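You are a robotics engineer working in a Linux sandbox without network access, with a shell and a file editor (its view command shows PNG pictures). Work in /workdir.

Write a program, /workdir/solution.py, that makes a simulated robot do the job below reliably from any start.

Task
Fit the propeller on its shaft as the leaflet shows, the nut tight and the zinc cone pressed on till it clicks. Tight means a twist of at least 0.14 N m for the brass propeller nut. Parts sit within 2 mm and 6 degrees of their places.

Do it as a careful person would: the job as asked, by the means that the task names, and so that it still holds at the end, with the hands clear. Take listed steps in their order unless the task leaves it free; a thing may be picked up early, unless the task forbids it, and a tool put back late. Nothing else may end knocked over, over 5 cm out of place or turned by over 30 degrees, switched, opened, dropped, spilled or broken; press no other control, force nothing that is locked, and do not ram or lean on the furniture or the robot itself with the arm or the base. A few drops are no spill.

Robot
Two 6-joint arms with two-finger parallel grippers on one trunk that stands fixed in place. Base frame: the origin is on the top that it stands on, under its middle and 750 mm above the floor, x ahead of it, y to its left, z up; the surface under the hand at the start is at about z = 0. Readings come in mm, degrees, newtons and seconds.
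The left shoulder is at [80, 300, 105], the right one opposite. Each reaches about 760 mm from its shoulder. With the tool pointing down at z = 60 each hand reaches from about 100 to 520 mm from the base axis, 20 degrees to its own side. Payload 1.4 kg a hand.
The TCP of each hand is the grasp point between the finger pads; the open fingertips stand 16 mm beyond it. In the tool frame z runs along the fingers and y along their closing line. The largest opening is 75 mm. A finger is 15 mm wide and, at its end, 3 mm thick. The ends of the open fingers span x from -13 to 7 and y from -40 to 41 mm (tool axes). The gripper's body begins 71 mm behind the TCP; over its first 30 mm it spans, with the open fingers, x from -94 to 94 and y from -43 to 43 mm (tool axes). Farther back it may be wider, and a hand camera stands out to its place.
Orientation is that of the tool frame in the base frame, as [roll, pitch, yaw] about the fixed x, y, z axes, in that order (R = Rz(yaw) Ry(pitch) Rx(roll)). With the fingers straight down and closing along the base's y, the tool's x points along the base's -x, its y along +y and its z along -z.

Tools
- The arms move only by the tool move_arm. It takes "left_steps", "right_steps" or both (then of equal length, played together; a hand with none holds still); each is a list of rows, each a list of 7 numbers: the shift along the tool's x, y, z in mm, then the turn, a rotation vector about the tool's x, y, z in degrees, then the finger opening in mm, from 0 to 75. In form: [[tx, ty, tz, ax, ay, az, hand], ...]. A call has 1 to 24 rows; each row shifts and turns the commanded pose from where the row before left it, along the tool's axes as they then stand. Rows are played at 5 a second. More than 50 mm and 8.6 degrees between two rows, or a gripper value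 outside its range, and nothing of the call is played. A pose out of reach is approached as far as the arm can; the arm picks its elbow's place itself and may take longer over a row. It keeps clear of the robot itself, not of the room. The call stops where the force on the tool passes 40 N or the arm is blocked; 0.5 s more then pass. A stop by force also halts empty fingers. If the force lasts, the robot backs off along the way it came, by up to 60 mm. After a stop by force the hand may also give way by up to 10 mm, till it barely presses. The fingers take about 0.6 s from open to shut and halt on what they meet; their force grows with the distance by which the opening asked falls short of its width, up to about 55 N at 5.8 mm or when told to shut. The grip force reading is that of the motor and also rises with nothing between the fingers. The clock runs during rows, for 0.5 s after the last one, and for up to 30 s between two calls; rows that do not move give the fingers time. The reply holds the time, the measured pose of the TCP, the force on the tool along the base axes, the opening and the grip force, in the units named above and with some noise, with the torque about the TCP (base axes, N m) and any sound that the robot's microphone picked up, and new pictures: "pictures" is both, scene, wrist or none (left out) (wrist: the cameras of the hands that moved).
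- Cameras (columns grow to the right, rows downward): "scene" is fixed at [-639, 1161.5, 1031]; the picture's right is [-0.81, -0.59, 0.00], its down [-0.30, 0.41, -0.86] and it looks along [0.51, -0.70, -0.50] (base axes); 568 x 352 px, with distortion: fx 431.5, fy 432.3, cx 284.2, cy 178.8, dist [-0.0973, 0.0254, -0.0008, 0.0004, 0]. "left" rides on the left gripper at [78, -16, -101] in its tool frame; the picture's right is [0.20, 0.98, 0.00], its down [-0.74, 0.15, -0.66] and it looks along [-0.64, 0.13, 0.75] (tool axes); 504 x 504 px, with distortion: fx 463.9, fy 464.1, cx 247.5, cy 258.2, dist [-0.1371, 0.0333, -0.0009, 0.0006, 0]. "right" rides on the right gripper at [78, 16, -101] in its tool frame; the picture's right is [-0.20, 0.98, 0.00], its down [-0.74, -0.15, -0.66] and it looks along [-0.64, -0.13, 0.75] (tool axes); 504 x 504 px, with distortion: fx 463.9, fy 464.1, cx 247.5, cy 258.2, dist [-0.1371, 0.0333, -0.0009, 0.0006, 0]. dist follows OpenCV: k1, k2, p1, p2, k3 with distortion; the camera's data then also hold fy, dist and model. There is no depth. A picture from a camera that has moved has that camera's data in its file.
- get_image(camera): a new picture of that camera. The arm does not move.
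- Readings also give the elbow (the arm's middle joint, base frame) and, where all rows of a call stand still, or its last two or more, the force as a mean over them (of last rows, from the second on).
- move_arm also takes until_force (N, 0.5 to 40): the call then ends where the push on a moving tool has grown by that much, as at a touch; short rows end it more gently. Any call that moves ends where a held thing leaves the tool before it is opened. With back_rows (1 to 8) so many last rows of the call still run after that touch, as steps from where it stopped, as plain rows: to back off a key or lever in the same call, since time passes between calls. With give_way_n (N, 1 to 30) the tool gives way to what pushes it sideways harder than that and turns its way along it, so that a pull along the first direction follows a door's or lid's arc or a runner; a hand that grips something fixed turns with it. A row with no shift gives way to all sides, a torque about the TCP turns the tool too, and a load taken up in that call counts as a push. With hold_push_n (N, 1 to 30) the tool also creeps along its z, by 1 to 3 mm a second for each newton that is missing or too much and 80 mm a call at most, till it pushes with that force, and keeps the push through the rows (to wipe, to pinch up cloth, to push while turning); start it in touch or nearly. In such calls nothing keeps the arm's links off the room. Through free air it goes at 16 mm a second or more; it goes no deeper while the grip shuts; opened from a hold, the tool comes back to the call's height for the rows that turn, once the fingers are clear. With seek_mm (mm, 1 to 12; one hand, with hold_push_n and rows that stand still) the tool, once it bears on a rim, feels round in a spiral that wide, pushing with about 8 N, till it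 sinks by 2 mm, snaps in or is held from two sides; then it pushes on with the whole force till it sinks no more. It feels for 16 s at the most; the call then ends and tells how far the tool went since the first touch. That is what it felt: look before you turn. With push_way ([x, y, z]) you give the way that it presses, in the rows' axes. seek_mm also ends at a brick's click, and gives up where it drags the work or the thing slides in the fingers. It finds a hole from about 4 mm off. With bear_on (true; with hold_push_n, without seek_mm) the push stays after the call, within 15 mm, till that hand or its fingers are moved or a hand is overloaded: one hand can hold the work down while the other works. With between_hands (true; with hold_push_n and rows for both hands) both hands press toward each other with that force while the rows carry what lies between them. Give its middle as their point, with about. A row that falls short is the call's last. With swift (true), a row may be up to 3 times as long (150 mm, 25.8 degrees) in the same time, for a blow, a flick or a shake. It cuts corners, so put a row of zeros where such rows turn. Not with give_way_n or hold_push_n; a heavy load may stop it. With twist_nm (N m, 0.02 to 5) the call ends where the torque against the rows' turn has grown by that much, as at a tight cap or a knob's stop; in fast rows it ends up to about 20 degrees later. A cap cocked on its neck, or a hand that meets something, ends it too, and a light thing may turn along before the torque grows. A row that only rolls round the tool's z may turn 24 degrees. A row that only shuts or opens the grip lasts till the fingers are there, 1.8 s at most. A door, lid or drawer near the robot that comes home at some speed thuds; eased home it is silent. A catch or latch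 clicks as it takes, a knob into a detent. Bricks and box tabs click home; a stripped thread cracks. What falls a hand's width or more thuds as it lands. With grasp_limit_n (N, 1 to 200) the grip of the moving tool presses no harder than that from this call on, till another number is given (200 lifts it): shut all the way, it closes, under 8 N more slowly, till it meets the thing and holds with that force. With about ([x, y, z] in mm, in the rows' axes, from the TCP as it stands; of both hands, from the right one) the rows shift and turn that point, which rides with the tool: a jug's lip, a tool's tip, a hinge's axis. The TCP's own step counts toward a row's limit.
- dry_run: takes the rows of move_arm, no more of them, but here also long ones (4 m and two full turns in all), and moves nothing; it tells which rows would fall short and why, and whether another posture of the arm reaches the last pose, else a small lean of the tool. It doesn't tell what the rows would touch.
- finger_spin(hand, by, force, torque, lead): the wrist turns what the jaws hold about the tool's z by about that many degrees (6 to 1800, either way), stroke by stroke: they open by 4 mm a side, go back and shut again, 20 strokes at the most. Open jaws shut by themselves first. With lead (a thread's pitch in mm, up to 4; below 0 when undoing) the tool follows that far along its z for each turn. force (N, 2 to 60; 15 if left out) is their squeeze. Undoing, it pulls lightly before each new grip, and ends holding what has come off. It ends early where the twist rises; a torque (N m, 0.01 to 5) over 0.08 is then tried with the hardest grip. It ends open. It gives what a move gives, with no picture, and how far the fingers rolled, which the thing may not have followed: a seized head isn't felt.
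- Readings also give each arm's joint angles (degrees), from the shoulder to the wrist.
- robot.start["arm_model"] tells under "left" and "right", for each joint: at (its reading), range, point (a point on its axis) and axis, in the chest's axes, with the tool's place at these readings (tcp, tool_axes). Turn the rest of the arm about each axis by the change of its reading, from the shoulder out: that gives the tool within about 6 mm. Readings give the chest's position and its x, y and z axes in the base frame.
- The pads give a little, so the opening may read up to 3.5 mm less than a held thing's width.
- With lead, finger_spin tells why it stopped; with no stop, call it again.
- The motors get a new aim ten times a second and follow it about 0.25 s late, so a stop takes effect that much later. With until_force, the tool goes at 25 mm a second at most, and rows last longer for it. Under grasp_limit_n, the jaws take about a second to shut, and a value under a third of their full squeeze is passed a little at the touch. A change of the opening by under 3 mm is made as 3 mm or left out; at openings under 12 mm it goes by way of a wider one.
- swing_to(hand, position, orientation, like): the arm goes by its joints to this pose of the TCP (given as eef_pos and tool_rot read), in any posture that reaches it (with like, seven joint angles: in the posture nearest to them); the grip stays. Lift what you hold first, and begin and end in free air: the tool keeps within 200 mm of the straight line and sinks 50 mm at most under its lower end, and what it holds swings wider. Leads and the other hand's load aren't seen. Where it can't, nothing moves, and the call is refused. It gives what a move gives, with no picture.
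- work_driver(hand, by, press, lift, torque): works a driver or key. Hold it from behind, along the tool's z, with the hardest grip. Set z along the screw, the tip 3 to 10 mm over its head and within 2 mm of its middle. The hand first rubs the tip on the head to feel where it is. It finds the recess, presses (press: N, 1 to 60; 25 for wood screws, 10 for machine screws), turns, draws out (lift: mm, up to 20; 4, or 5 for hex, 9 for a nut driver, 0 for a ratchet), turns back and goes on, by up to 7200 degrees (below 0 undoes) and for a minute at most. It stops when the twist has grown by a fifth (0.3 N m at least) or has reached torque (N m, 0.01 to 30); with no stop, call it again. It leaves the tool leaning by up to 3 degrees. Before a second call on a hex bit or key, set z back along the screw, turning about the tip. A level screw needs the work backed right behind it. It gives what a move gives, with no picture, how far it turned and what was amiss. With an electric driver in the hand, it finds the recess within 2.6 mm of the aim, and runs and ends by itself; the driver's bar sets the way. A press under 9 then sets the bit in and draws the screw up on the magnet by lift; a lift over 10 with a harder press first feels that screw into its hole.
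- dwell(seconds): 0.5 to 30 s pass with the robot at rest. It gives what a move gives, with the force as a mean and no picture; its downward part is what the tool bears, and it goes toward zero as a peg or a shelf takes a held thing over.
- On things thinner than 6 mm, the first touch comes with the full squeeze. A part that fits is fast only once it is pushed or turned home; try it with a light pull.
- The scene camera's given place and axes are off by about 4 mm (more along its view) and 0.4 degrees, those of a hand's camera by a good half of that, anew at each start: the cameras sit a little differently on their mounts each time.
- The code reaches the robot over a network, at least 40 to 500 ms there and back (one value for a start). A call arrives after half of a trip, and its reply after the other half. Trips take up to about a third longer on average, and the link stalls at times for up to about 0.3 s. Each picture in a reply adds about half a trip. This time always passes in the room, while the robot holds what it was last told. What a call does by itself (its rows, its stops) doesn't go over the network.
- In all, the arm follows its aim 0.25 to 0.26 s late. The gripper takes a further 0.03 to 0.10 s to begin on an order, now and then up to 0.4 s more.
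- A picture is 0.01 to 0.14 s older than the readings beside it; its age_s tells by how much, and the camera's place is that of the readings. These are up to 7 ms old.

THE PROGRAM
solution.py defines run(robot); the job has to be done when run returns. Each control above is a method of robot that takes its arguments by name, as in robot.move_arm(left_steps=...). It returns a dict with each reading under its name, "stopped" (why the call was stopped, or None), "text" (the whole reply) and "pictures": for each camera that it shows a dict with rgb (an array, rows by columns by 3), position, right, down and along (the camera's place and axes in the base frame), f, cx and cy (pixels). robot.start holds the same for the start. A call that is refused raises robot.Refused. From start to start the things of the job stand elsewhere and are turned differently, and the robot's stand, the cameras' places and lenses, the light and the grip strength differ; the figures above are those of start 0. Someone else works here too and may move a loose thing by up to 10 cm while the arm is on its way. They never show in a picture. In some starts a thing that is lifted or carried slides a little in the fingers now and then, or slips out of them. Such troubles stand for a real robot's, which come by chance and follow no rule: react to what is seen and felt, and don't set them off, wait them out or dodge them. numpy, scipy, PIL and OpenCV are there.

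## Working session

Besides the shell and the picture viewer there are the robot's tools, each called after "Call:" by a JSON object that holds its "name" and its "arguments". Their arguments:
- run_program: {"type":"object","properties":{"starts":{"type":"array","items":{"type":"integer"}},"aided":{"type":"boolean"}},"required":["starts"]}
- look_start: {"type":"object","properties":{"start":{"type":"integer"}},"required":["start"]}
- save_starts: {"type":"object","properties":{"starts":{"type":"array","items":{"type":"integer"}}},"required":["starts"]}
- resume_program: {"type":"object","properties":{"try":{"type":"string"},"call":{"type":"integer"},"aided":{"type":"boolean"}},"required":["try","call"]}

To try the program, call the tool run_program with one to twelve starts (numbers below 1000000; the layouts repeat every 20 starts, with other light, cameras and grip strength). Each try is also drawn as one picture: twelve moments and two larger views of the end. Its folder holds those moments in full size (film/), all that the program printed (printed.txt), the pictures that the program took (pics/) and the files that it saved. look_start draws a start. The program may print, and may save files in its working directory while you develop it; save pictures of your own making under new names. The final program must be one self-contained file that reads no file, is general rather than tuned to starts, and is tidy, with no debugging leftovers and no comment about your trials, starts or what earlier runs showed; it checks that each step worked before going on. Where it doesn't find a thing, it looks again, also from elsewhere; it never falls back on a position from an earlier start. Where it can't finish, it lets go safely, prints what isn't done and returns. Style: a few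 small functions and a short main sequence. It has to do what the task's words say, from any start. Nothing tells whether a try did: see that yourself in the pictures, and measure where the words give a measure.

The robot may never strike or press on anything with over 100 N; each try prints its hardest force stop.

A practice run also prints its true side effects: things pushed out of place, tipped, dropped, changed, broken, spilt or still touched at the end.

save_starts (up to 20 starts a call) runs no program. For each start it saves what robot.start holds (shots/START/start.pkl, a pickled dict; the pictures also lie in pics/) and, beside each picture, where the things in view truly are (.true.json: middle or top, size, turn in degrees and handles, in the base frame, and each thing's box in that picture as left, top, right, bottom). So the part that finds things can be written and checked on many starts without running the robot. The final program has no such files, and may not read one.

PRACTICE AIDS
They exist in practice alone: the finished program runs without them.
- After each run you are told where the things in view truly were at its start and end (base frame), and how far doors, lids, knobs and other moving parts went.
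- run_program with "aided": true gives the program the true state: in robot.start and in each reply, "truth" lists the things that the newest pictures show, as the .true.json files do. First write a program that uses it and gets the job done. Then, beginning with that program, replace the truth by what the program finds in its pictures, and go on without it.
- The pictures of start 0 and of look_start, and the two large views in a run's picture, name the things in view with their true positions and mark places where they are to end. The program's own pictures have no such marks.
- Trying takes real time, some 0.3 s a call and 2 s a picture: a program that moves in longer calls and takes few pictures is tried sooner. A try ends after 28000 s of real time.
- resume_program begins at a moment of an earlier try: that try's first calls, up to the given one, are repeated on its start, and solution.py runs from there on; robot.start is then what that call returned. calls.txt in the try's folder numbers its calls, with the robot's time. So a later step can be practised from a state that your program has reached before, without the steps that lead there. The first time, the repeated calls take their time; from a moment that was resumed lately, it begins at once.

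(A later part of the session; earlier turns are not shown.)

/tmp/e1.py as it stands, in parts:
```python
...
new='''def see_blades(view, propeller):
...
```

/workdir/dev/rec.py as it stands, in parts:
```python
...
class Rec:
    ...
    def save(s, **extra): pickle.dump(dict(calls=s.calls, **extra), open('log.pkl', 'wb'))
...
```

View /workdir/runs/070_start174/film.png

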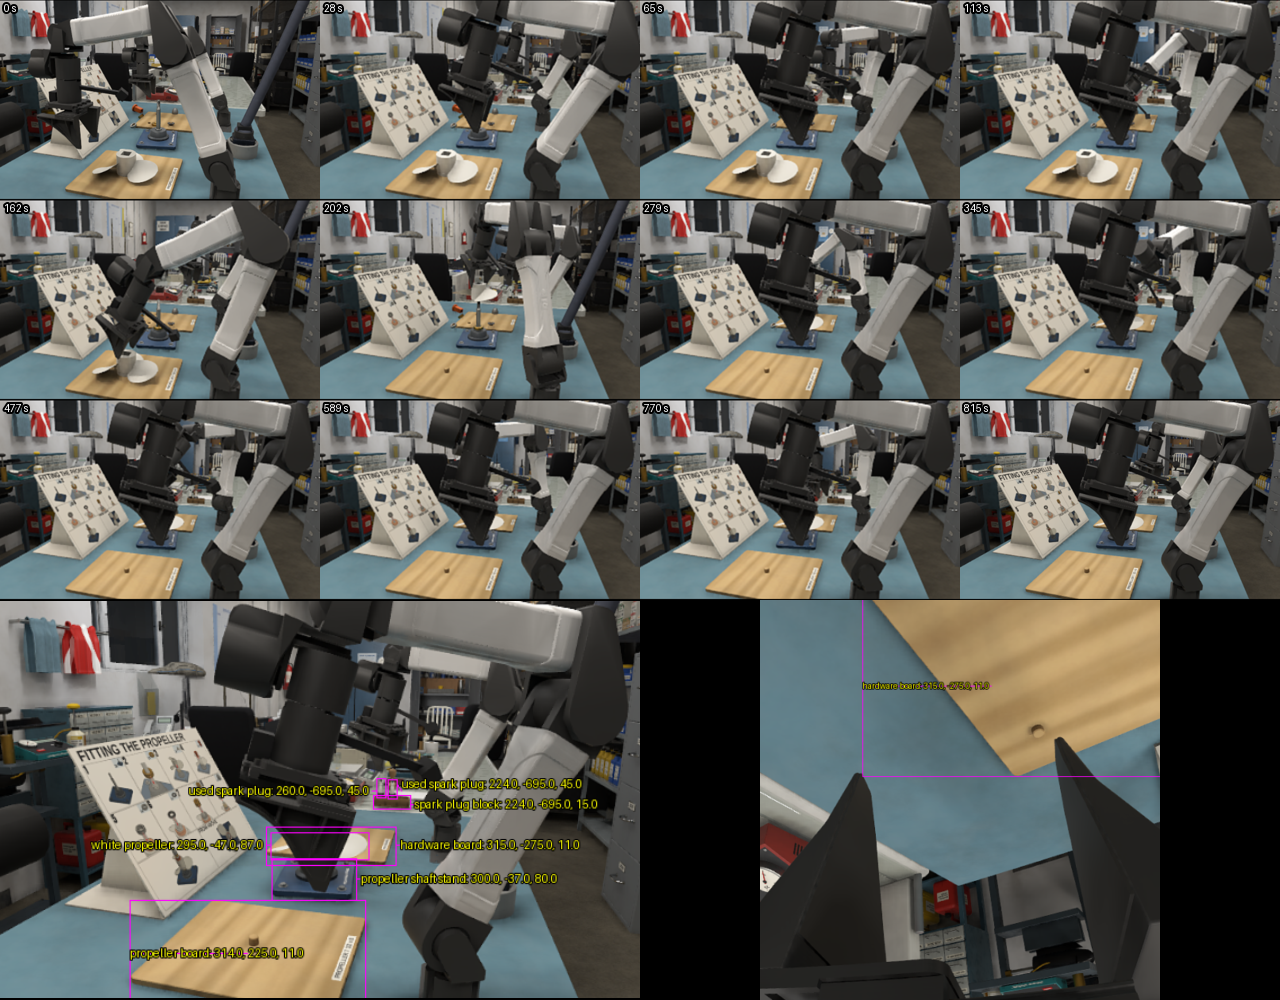

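```bash
cd /workdir && python3 - <<'E'
from PIL import Image, ImageDraw
import glob,os
fs=sorted(glob.glob('runs/070_start174/pics/*_right.png'))
print([os.path.basename(f)[:3] for f in fs])
fs=fs[-30:]
W=252
im=Image.new('RGB',(W*6,W*5))
for i,f in enumerate(fs):
    a=Image.open(f).resize((W,W)); ImageDraw.Draw(a).text((3,3),os.path.basename(f),fill='red')
    im.paste(a,(i%6*W,i//6*W))
im.save('/tmp/m174.png')
E
```

```text
['000', '028', '030', '033', '036', '038', '041', '043', '046', '048', '050', '053', '056', '060', '062', '067', '070', '073', '089', '159', '162', '165', '168', '172', '180', '182', '186', '188', '192', '196', '198', '207', '209', '229', '231', '233', '235', '238', '240', '245', '248', '250', '259', '261', '263', '266', '268', '272', '276', '278', '289', '292', '294', '296', '299', '301', '305', '310', '312', '323', '325', '329', '351', '374', '396', '419', '441', '447', '453', '457', '460', '463', '465', '469', '472', '474', '486']
```

View /tmp/m174.png

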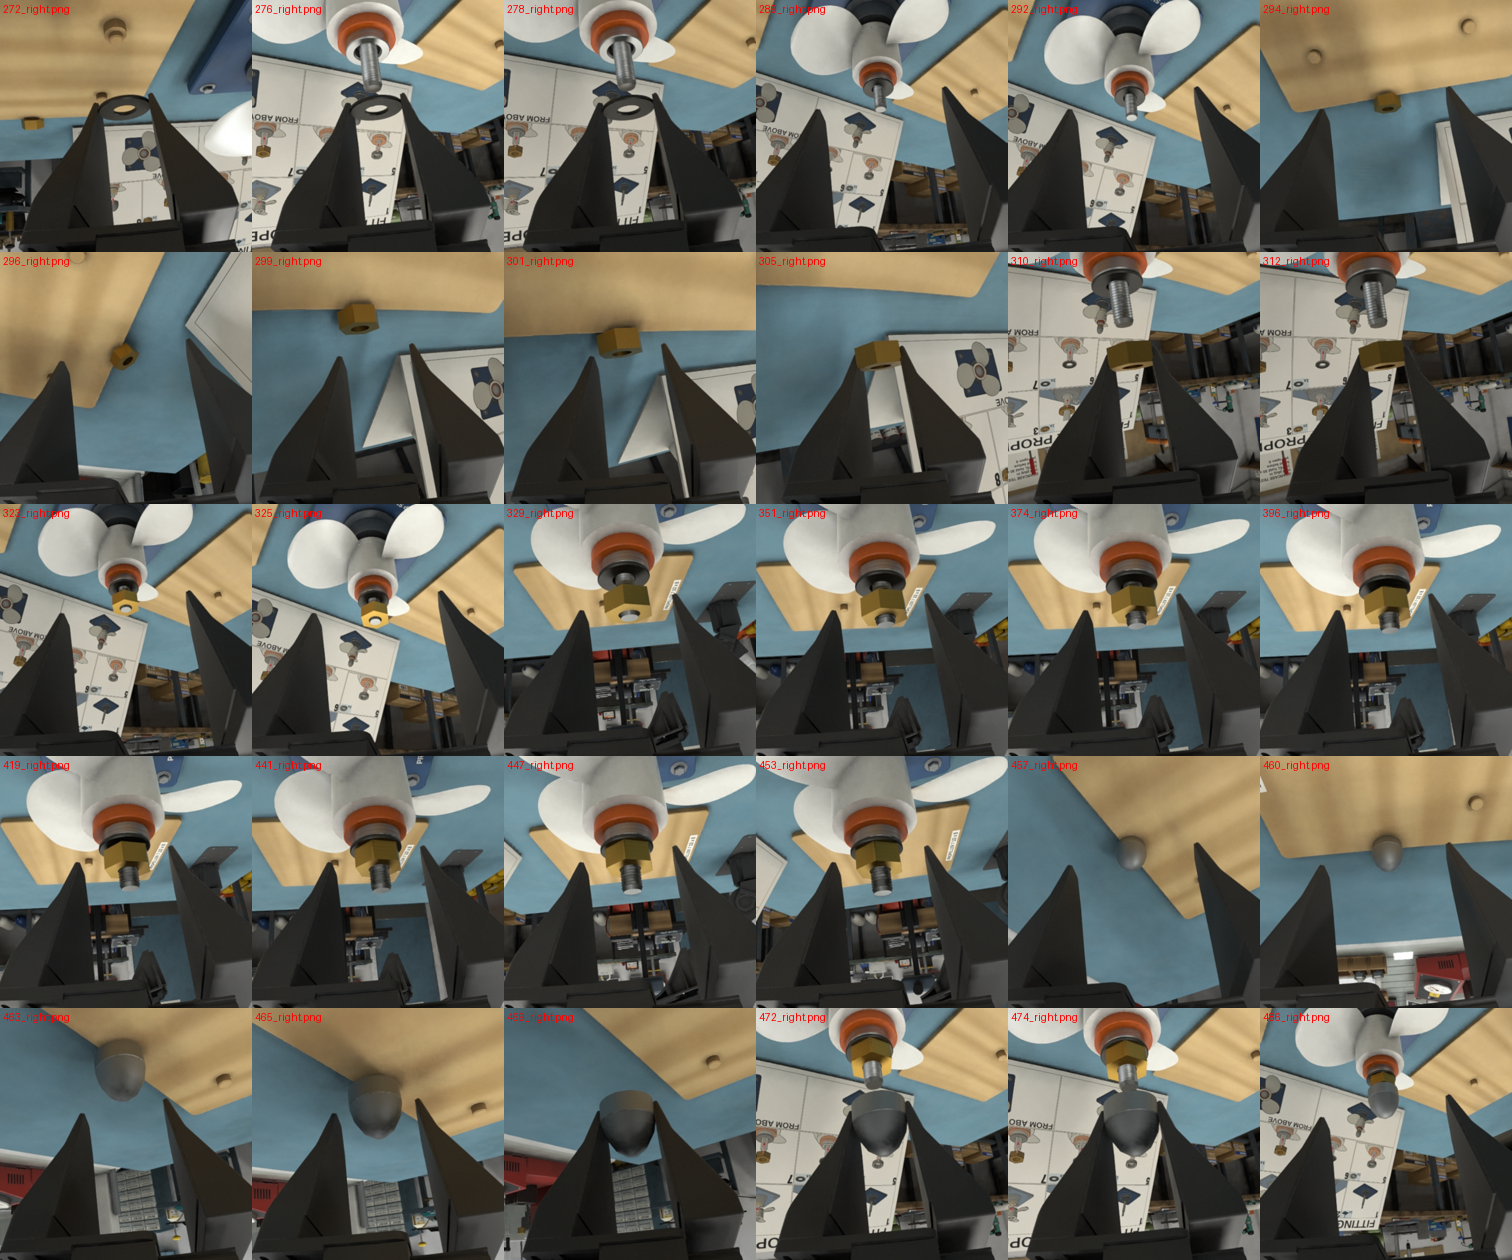

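```bash
cd /workdir && for s in 170 171 172 173 174; do echo "== $s"; grep -n -i -E "click|crack|thud" runs/070_start$s/calls.txt | cut -c1-200 | head -8; tail -3 runs/070_start$s/calls.txt | cut -c1-220; done; echo; grep -n -i -E "start [0-9]|trial|debug|TODO|#DEV|truth|open\(|pickle|imwrite|earlier|\.save\(" solution.py; echo; cat src/j_job.py
```

```text
== 170
553 861.1 s move_arm
554 861.9 s move_arm
555 865.1 s move_arm
== 171
393 697.8 s move_arm
394 698.5 s move_arm
395 701.9 s move_arm
== 172
551 1007.9 s move_arm
552 1008.9 s move_arm
553 1013.4 s move_arm
== 173
449 786.2 s move_arm
450 787.0 s move_arm
451 790.4 s move_arm
== 174
435 811.4 s move_arm
436 812.2 s move_arm
437 815.2 s move_arm

971:    earlier = [s[0] for s in sights if s[0].arm is arm]
972:    board.T = hunt(views + earlier, board, pose([290, arm.base[1], 0]), (50, 90, 2, .3, .3, 8))



# ---------------------------------------------------------------- the job

ATTEMPTS = 10


def fit_part(bench, part):
    """Puts a part on the shaft, unless it is there already; sees that it is down and that the blades stand right."""
    if not is_down(bench, part):
        put_on(bench, part)
        if not is_down(bench, part):
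            raise Trouble("it is not down on its seat")
    if part in bench.parts[1:6] and not persist(set_blades, bench, bench.parts[1]):
        print("The blades could not be turned as on the leaflet.")
    if part.name == "nut":
        tighten(bench, part)
    part.T[2, 3], part.fitted = part.seat, True
    for arm in bench.arms:
        arm.failed.clear()


def persist(step, bench, part):
    """Does a step; after trouble, lets go and begins it anew from how things stand. False if it never works."""
    for attempt in range(ATTEMPTS):
        try:
            if attempt:
                make_safe(bench, part)
            step(bench, part)
            return True
        except Trouble as trouble:
            print(f"{part.name}: {trouble}")
            log('!! TROUBLE', trouble)  #DEV
    return False


def clear_hands(bench):
    """Lets go of what is still held and draws the hands back, as far as that can be done."""
    for _ in range(3):
        try:
            for part in bench.loose()[:1]:
                make_safe(bench, part)
            for arm in list(bench.out):
                bench.park(arm)
            return
        except Trouble as trouble:
            print(f"clearing the hands: {trouble}")


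def run(robot):
    robot = Rec(robot)  #DEV
    bench = Bench(robot)
    try:
        survey(bench)
        for part in bench.parts:
            log('==', part.name)  #DEV
            STATES.append(state_of(bench))  #DEV
            if not persist(fit_part, bench, part):
                raise Trouble(f"the {part.name} could not be fitted")
        import resource; log('== DONE', time.process_time(), resource.getrusage(0).ru_maxrss // 1024, 'MB')  #DEV
    except Trouble as trouble:
        print(f"Stopped: {trouble}. Not fitted: {', '.join(part.name for part in bench.loose())}.")
        log('!! FAILED', trouble)  #DEV
    except Exception: import traceback; log('!! FAILED', traceback.format_exc()); print('CRASH')  #DEV
    clear_hands(bench)
    robot.save(states=STATES, notes=save_notes(), poses=POSES)  #DEV
```

```bash
cd /workdir && cat src/i_fit.py
```

```text
# ---------------------------------------------------------------- putting a part on the shaft

THREAD_START, THREAD_PITCH = 11.5, 1.75


def see_shaft(bench, view):
    """How far from its known place the shaft appears in a view, as a shift; None if it doesn't show."""
    top = bench.stand.T @ up(TIP - 15)
    model = [body.moved(inv(top) @ thing.T, drawn=thing.name != "spacer") for thing in (bench.stand, *bench.parts)
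             if thing not in bench.loose() for body in thing.model if body is not SHAFT]
    model.append(SHAFT.moved(up(15 - TIP)))
    T, score, _ = fit([view], model, snap(view, model, top, 7)[0], (2, 2, 2, .3, .3, .3), ((4, 3), (3, 2, 2)))
    log('   shaft', T[:3, 3] - top[:3, 3], 'score %.2f' % score)  #DEV
    note(view, model, T)  #DEV
    return T[:3, 3] - top[:3, 3] if score > .22 else None


def see_on_shaft(bench, view, part, heights, turns=(0,)):
    """Looks for a part at these heights over its seat; gives its pose as seen and its height, or None twice."""
    shift = see_shaft(bench, view)
    seat = pose(bench.stand.T[:3, 3] + (0 if shift is None else shift)) @ up(part.seat) @ spin("z", yaw_of(part.T))
    fits = []
    for height, turn in product(heights, turns):
        model = part.model + [SHAFT.moved(up(-part.seat - height), drawn=False)] * (part.name != "cone")
        T = fit([view], model, seat @ up(height) @ spin("z", turn), (1, 1, 4, 2, 2, 10))[0]
        likely = norm((T - seat)[:2, 3]) < 4 and colour_match(view, part, T)[0] > .15
        fits.append((T, edge_match(view, model, T) * likely))
    T, score = best_of(fits)
    note(view, part.model, T)  #DEV
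    log('   on shaft', part.name, parts_of(inv(seat) @ T), 'score %.2f' % score, 'true', true_offset(view.arm.reply, part))  #DEV
    return (T, (T - seat)[2, 3]) if score > (.5 if part.thin else .33) else (None, None)


def aim(bench, arm, part, hold, goal, shifts):
    """Looks at the held part over the shaft's tip; gives the hold, and the seat as it is seen from there."""
    lift = up(HOVER - part.seat)
    for _ in range(2):
        arm.slide(lift @ pose(np.mean(shifts or [[0, 0, 0]], 0)) @ goal @ hold)
        view = arm.look()
        hold = bench.held = in_hand(view, part, hold)
        view.hide(apply(arm.pose() @ inv(hold), part.skin))
        shows = view.at(view.free, view.pixel(apply(bench.stand.T, [[0, 0, TIP - 6]])))[0]
        shift = see_shaft(bench, view) if shows else None
        shifts += [] if shift is None else [shift]
        log('   aim', part.name, (arm.pose() @ inv(hold) - pose(np.mean(shifts or [[0, 0, 0]], 0)) @ goal)[:3, 3] + [0, 0, part.seat], 'yaw %.0f' % yaw_of(arm.pose()), 'true', true_offset(arm.reply, part))  #DEV
    return hold, pose(np.mean(shifts or [[0, 0, 0]], 0)) @ goal


def height_of(arm, hold, seat):
    return (arm.pose() @ inv(hold) - seat)[2, 3]


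def wiggle(arm, hold, radius, twist):
    """Works the held part down a little, in circles."""
    s = np.linspace(0, 1, 25)[1:]
    swell, phase = np.minimum(1, 5 * np.minimum(s, 1 - s)), 6 * np.pi * s
    shifts = np.c_[radius * swell * np.cos(phase), radius * swell * np.sin(phase), -5 * s]
    path = pose(shifts) @ arm.pose() @ inv(hold) @ spin("z", twist * np.sin(2 * np.pi * s)) @ hold
    arm.follow(arm.joints(path), 1.6, until_force=12)


def find_hole(bench, arm, part, hold):
    """Brings the part over the shaft's tip; where it lands on the tip, tries round about. Gives hold and seat."""
    goal, on_tip = seat_for(bench, arm, part, hold)[0], TIP - part.seat
    bench.go(arm, up(HOVER + 5 - part.seat) @ goal @ hold, part, hold)
    step, shifts = 1.8 if part.seat > 130 else 4.5, []
    for way in [0, 0], [-1, 0], [1, 0], [0, 1], [0, -1], [-2, 0], [2, 0]:
        hold, seat = aim(bench, arm, part, hold, goal, shifts)
        seat = pose(step * apply(spin("z", yaw_of(seat @ hold)), [[*way, 0]])[0]) @ seat
        arm.approach(up(on_tip + 3) @ seat @ hold)
        log('   over', way, (arm.pose() @ inv(hold) - seat)[:3, 3], 'true', true_offset(arm.reply, part))  #DEV
        free = arm.sink(11, 1, 5)
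        if 2 < on_tip - height_of(arm, hold, seat) < (6 if free else 9):
            wiggle(arm, hold, 1.2, 0)
            arm.sink(max(height_of(arm, hold, seat) - on_tip + 8, 1), 1, 6)
        log('   then', (arm.pose() @ inv(hold) - seat)[:3, 3] - [0, 0, on_tip], 'true', true_offset(arm.reply, part))  #DEV
        if height_of(arm, hold, seat) < on_tip - 6:
            return hold, seat
        arm.slide(up(8) @ arm.pose())
    raise Trouble(f"the {part.name} did not go over the shaft")


def lower(bench, arm, part, hold, seat):
    """Takes the part down the shaft, as far as it slides and the hand can follow."""
    heights = np.arange(height_of(arm, hold, seat), THREAD_START if part.name == "nut" else 0, -.5)
    placed = pose(bench.stand.T[:3, 3] + up(part.seat)[:3, 3] - seat[:3, 3]) @ seat
    free = np.cumprod(room(arm, arm.joints(up(heights) @ placed @ hold), [bench.stand]) > -1) if len(heights) else []
    bottom = height_of(arm, hold, seat) - .5 * sum(free)
    for _ in range(10):
        arm.sink(height_of(arm, hold, seat) - bottom + .5, 2.5, 6)
        log('   height %.1f of %.1f' % (height_of(arm, hold, seat), bottom), 'true', true_offset(arm.reply, part))  #DEV
        if height_of(arm, hold, seat) < bottom + 5:
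            return
        wiggle(arm, hold, 1.8, 6 * (part.name == "sleeve"))
        if height_of(arm, hold, seat) < bottom + 1:
            return


def press(arm):
    """Pushes the held cone down till it clicks; False if it doesn't."""
    for force in (20, 26, 32):
        if "snap" not in arm.heard and "click" not in arm.heard:
            arm.sink(12 + force / 4, 2, force)
            log('   pressed', arm.reply.get('heard'), arm.read('contact_force'))  #DEV
    if arm.read("contact_force")[2] > 10:
        arm.slide(up(2) @ arm.pose())
    return "snap" in arm.heard or "click" in arm.heard


def let_go(bench, arm, part):
    """Opens the hand and draws it off upward."""
    arm.fingers(max(part.opening, arm.opening or min(arm.read("gripper_width") + 14, OPEN)))
    bench.held = None
    rise(arm, height=HOVER + part.height / 2 if bench.on_shaft(arm.pose(), 40) else 70)


def put_on(bench, part):
    arm, hold = fetch(bench, part)
    arm.heard = ""
    hold, seat = find_hole(bench, arm, part, hold)
    if part.name == "cone":
        part.home = press(arm)
    else:
        lower(bench, arm, part, hold, seat)
    part.T = pose(bench.stand.T[:3, 3]) @ up(part.seat) @ spin("z", yaw_of(seat))
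    let_go(bench, arm, part)


def make_safe(bench, part):
    """After trouble: lets go of the part where the shaft bears it, or else puts it down, and lifts the hand."""
    for arm in list(bench.out):
        if bench.held is not None:
            part.T, part.lost = arm.pose() @ inv(bench.held), True
            if arm.holding() and not (bench.on_shaft(part.T) and part.T[2, 3] < TIP - 4):
                put_down(bench, arm, part, bench.held)
        let_go(bench, arm, part)


def shaft_view(bench, part):
    """A picture of the shaft and of a part's place on it."""
    target = bench.stand.T[:3, 3] + [0, 0, (TIP + part.seat + part.height) / 2]
    return bench.view_of(next(iter(bench.out)), target, 240, 0, 10)


def is_down(bench, part):
    """Whether a part that was let go at the shaft has reached its seat; the nut, its thread."""
    if part.T is None or not bench.on_shaft(part.T, 30):
        return False
    view, rest = shaft_view(bench, part), THREAD_START if part.name == "nut" else 0
    T, height = see_on_shaft(bench, view, part, [rest])
    if T is None:
        T, height = see_on_shaft(bench, view, part, np.arange(0, TIP + 2 - part.seat, 3.), (0, 30))
    part.lost = T is None
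    if not part.lost:
        part.seen_at(pose(bench.stand.T[:3, 3]) @ up(part.seat + height) @ spin("z", yaw_of(T)))
    return not part.lost and height < rest + 3 and (part.home or part.name != "cone")


# ---------------------------------------------------------------- turning a part on the shaft

TIGHT, WIDE = .4, 54
BLADES_ON_LEAFLET, BLADE_GAP, NUT_DRAG = 90, 97, 1.5


def stroke_for(bench, part, opening):
    """The arm and hold that turn a seated part farthest at a time, and the range of the hand's yaw."""
    options = []
    for arm, pitch in product(bench.arms, range(15, 46, 5)):
        hold, yaws = up(part.grip + 1) @ tool([0, 0, 0], 0, pitch) @ pose(-PINCH), np.arange(-112, 113, 2.)
        yaws += arm.bearing(part.centre())
        hands = pose(bench.stand.T[:3, 3]) @ up(part.seat) @ spin("z", yaws) @ hold
        usable = np.isfinite(strain(arm, hands, 35))
        things = bench.things(arm, part, bench.other_hand, *bench.parts[2:])
        usable[usable] = room(arm, arm.joints(hands[usable]), things, opening) > 8
        for run in np.split(yaws, np.flatnonzero(~usable)):
            if len(run) > 1:
                span = run[-1] - run[1]
                stroke = 120 if span >= 122 else 60
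                middle = np.clip(arm.bearing(part.centre()), run[1] + stroke / 2, run[-1] - stroke / 2)
                merit = min(span, stroke + 10) - abs(pitch - 28) / 3 - abs(middle - arm.bearing(part.centre())) / 4
                options.append(((arm, hold, middle - stroke / 2, middle + stroke / 2), merit))
    if not options:
        raise Trouble(f"no hand can turn the {part.name}")
    return best_of(options)[0]


def swing(arm, foot, yaw):
    """Turns the gripped part, bearing on it lightly. Gives the angle, clockwise, and whether the twist ended it."""
    s, start = np.linspace(0, 1, 25)[1:], yaw_of(arm.pose())
    turn = spin("z", wrap(yaw - start) * s)
    free = arm.follow(arm.joints(pose(foot) @ up(-s) @ turn @ pose(-foot) @ arm.pose()), twist_nm=TIGHT)
    return wrap(start - yaw_of(arm.pose())), not free


def see_seated(bench, arm, part):
    """Updates the height and turn of a part on the shaft; gives its foot as it is seen from the hand."""
    for _ in range(2):
        view = arm.look()
        T, height = see_on_shaft(bench, view, part, part.T[2, 3] - part.seat + np.array([0, 2, -2]), (0, 20, -20))
        if T is not None:
            part.T = pose(bench.stand.T[:3, 3]) @ up(part.seat + height) @ spin("z", yaw_of(T))
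            return T[:3, 3]
        arm.slide(up(6) @ arm.pose())
    raise Trouble(f"the {part.name} is not seen on the shaft")


def see_blades(view, propeller):
    """Updates the turn of the seated propeller from its hub and blades; gives its foot as it is seen in the view."""
    fits = []
    for T in propeller.T @ spin("z", np.arange(-55, 61, 5)):
        shown = view.at(view.free, view.pixel(apply(T, BLADE_RIMS[0]))) > 0
        rims = [v[shown] for v in BLADE_RIMS]
        edges = [np.vstack(v) for v in zip(rims, view.outline(PROPELLER[:1], T))]
        T = align({view: edges}, T, T, (4, 4, 2, .5, .5, 6), (12, 8, 5, 3, 2))[0]
        fits.append(align({view: rims}, T, T, (.1, .1, .1, .1, .1, .3), [2])[:2])
    T, score = best_of(fits)
    log('   blades score %.2f' % score, 'yaw %.1f' % yaw_of(T), T[:3, 3] - propeller.T[:3, 3], 'wrong %.2f' % max(s for U, s in fits if abs(wrap(yaw_of(U) - yaw_of(T), 120)) > 4), 'true', true_offset(view.arm.reply, propeller), TRUE['stand']['yaw'])  #DEV
    if score < (.15 if abs(wrap(yaw_of(T) - yaw_of(propeller.T))) < 3 else .27):
        raise Trouble("the blades are not seen")
    propeller.T = pose(propeller.T[:3, 3]) @ spin("z", yaw_of(T))
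    propeller.fill(HUB_AND_BLADES)
    return T[:3, 3]


def turn_blades(bench, propeller, yaw):
    """Turns the seated propeller by its hub."""
    see_blades(shaft_view(bench, propeller), propeller)
    if abs(wrap(yaw - yaw_of(propeller.T))) < 2.5:
        return
    arm, hold, least, most = stroke_for(bench, propeller, OPEN)
    log('   strokes', arm.side, 'pitch %.0f' % (180 - tilt_of(hold)), least, most)  #DEV
    middle, arm.opening = (least + most) / 2, OPEN
    bench.go(arm, up(50) @ pose(propeller.T[:3, 3]) @ spin("z", middle) @ hold)
    for stroke in range(8):
        arm.slide(up(12) @ pose(propeller.T[:3, 3]) @ spin("z", middle) @ hold)
        foot = see_blades(arm.look(), propeller)
        lack = wrap(yaw - yaw_of(propeller.T))
        log('   blades lack %.1f' % lack)  #DEV
        if abs(lack) < 1.5 + stroke / 3:
            return let_go(bench, arm, propeller)
        turn = np.clip(lack, least - most, most - least)
        for height in (12, 0):
            arm.slide(up(height) @ pose(foot) @ spin("z", middle - turn / 2) @ hold, 12, until_force=12)
        arm.fingers(0)
        turned, _ = swing(arm, foot, yaw_of(arm.pose()) + turn)
        log('   turned %.0f of %.0f' % (-turned, turn), arm.read('gripper_width'), arm.read('contact_force'))  #DEV
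        propeller.T = propeller.T @ spin("z", -turned)
        arm.fingers(OPEN)
        arm.slide(up(12) @ arm.pose())
    raise Trouble("the blades did not turn as they should")


def set_blades(bench, propeller):
    """Makes the blades stand over the plate as on the leaflet, less the little that the nut will take them along."""
    turn_blades(bench, propeller, yaw_of(bench.stand.T) + BLADES_ON_LEAFLET + NUT_DRAG)


def uncover(bench, part):
    """Turns the blades so that a gap comes over a part that has fallen under them; False if they can't help."""
    propeller, nut, (x, y, _) = bench.parts[1], bench.parts[5], part.centre() - bench.stand.T[:3, 3]
    if not propeller.fitted or nut.fitted or np.hypot(x, y) > 140:
        return False
    turn = np.degrees(np.arctan2(y, x)) - yaw_of(propeller.T) - BLADE_GAP + RANDOM.uniform(-25, 25)
    log('   uncover', x, y, wrap(turn, 120))  #DEV
    turn_blades(bench, propeller, yaw_of(propeller.T) + wrap(turn, 120))
    return True


def by_flats(nut, foot, hold, most):
    """The hand's pose at the nut's flats, turned back as far as it may be."""
    return pose(foot) @ spin("z", most + 4 - (most + 4 - yaw_of(nut.T) - 30) % 60) @ hold


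def tighten(bench, nut):
    """Turns the nut down stroke by stroke, until it has twice withstood the full twist on its seat."""
    arm, hold, least, most = stroke_for(bench, nut, WIDE)
    log('   strokes', arm.side, 'pitch %.0f' % (180 - tilt_of(hold)), least, most)  #DEV
    foot, stops, doubt = nut.T[:3, 3], 0, True
    bench.go(arm, up(30) @ by_flats(nut, foot, hold, most))
    arm.opening = WIDE
    for stroke in range(80):
        arm.slide(by_flats(nut, foot, hold, most))
        if doubt or stroke % 4 == 0:
            foot = see_seated(bench, arm, nut)
        if stops >= 2 and nut.T[2, 3] < nut.seat + 2.6:
            return let_go(bench, arm, nut)
        if stops > 4:
            raise Trouble("the nut jammed before it was down")
        arm.slide(by_flats(nut, foot, hold, most), 5)
        doubt = abs(arm.fingers(0) - nut.width + 1) > 1.8
        if not doubt:
            turned, doubt = swing(arm, foot, least)
            log('   stroke', stroke, 'w', arm.read('gripper_width'), 'turned %.0f' % turned, doubt, 'M', arm.read('ft_torque') * 100, 'F', arm.read('contact_force'), 'true', true_offset(arm.reply, nut))  #DEV
            stops = stops * (turned < 20) + doubt
            sunk = up(-min(THREAD_PITCH * turned / 360, max(nut.T[2, 3] - nut.seat, 0)))
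            foot, nut.T = apply(sunk, [foot])[0], sunk @ pose(nut.T[:3, 3]) @ spin("z", yaw_of(arm.pose()) - 30)
        else: log('   not flats', arm.read('gripper_width'))  #DEV
        arm.fingers(WIDE)
    raise Trouble("the nut did not come tight")
```

```bash
cd /workdir && python3 - <<'E'
from PIL import Image, ImageDraw
import glob,os
W=300
im=Image.new('RGB',(W*5,W*2))
for i,s in enumerate(range(170,175)):
    fs=sorted(glob.glob(f'runs/070_start{s}/pics/*_right.png')+glob.glob(f'runs/070_start{s}/pics/*_left.png'),key=lambda f:int(os.path.basename(f).split('_')[0]))
    for j,f in enumerate(fs[-2:]):
        a=Image.open(f).crop((100,0,400,300)); ImageDraw.Draw(a).text((3,3),f'{s} '+os.path.basename(f),fill='red')
        im.paste(a,(i*W,j*W))
im.save('/tmp/ends.png')
E
cmp solution.py runs/070_start174/solution.py && echo "tested file is the final file"
for s in $(seq 155 174); do f=$(ls -d runs/*_start$s | while read d; do cmp -s $d/solution.py solution.py && echo $d; done | head -1); echo "$s $f slips=$(grep -c 'left the tool' $f/printed.txt) other=$(grep -v 'left the tool' $f/printed.txt | tr '\n' ';')"; done
```

```text
tested file is the final file
155 runs/066_start155 slips=4 other=
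156 runs/066_start156 slips=2 other=
157 runs/066_start157 slips=0 other=
158 runs/066_start158 slips=0 other=
159 runs/066_start159 slips=0 other=
160 runs/067_start160 slips=0 other=
161 runs/067_start161 slips=4 other=lock washer: the lock washer was not gripped;
162 runs/067_start162 slips=1 other=
163 runs/067_start163 slips=0 other=thrust washer: the thrust washer was not gripped;spacer: the spacer is not where it was;
164 runs/067_start164 slips=0 other=spacer: the spacer is not where it was;
165 runs/068_start165 slips=2 other=
166 runs/068_start166 slips=0 other=
167 runs/068_start167 slips=1 other=sleeve: it is not down on its seat;sleeve: it is not down on its seat;
168 runs/068_start168 slips=0 other=
169 runs/068_start169 slips=0 other=
170 runs/070_start170 slips=0 other=
171 runs/070_start171 slips=0 other=
172 runs/070_start172 slips=3 other=
173 runs/070_start173 slips=1 other=
174 runs/070_start174 slips=1 other=
```

View /tmp/ends.png

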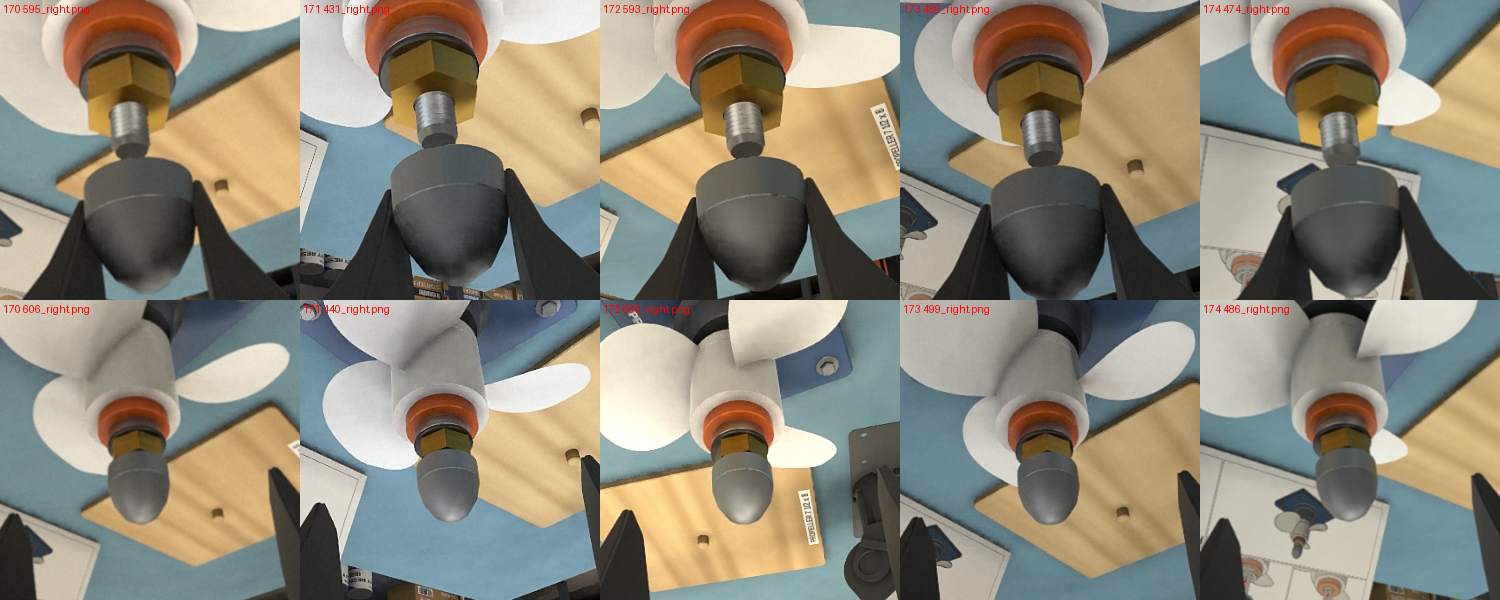

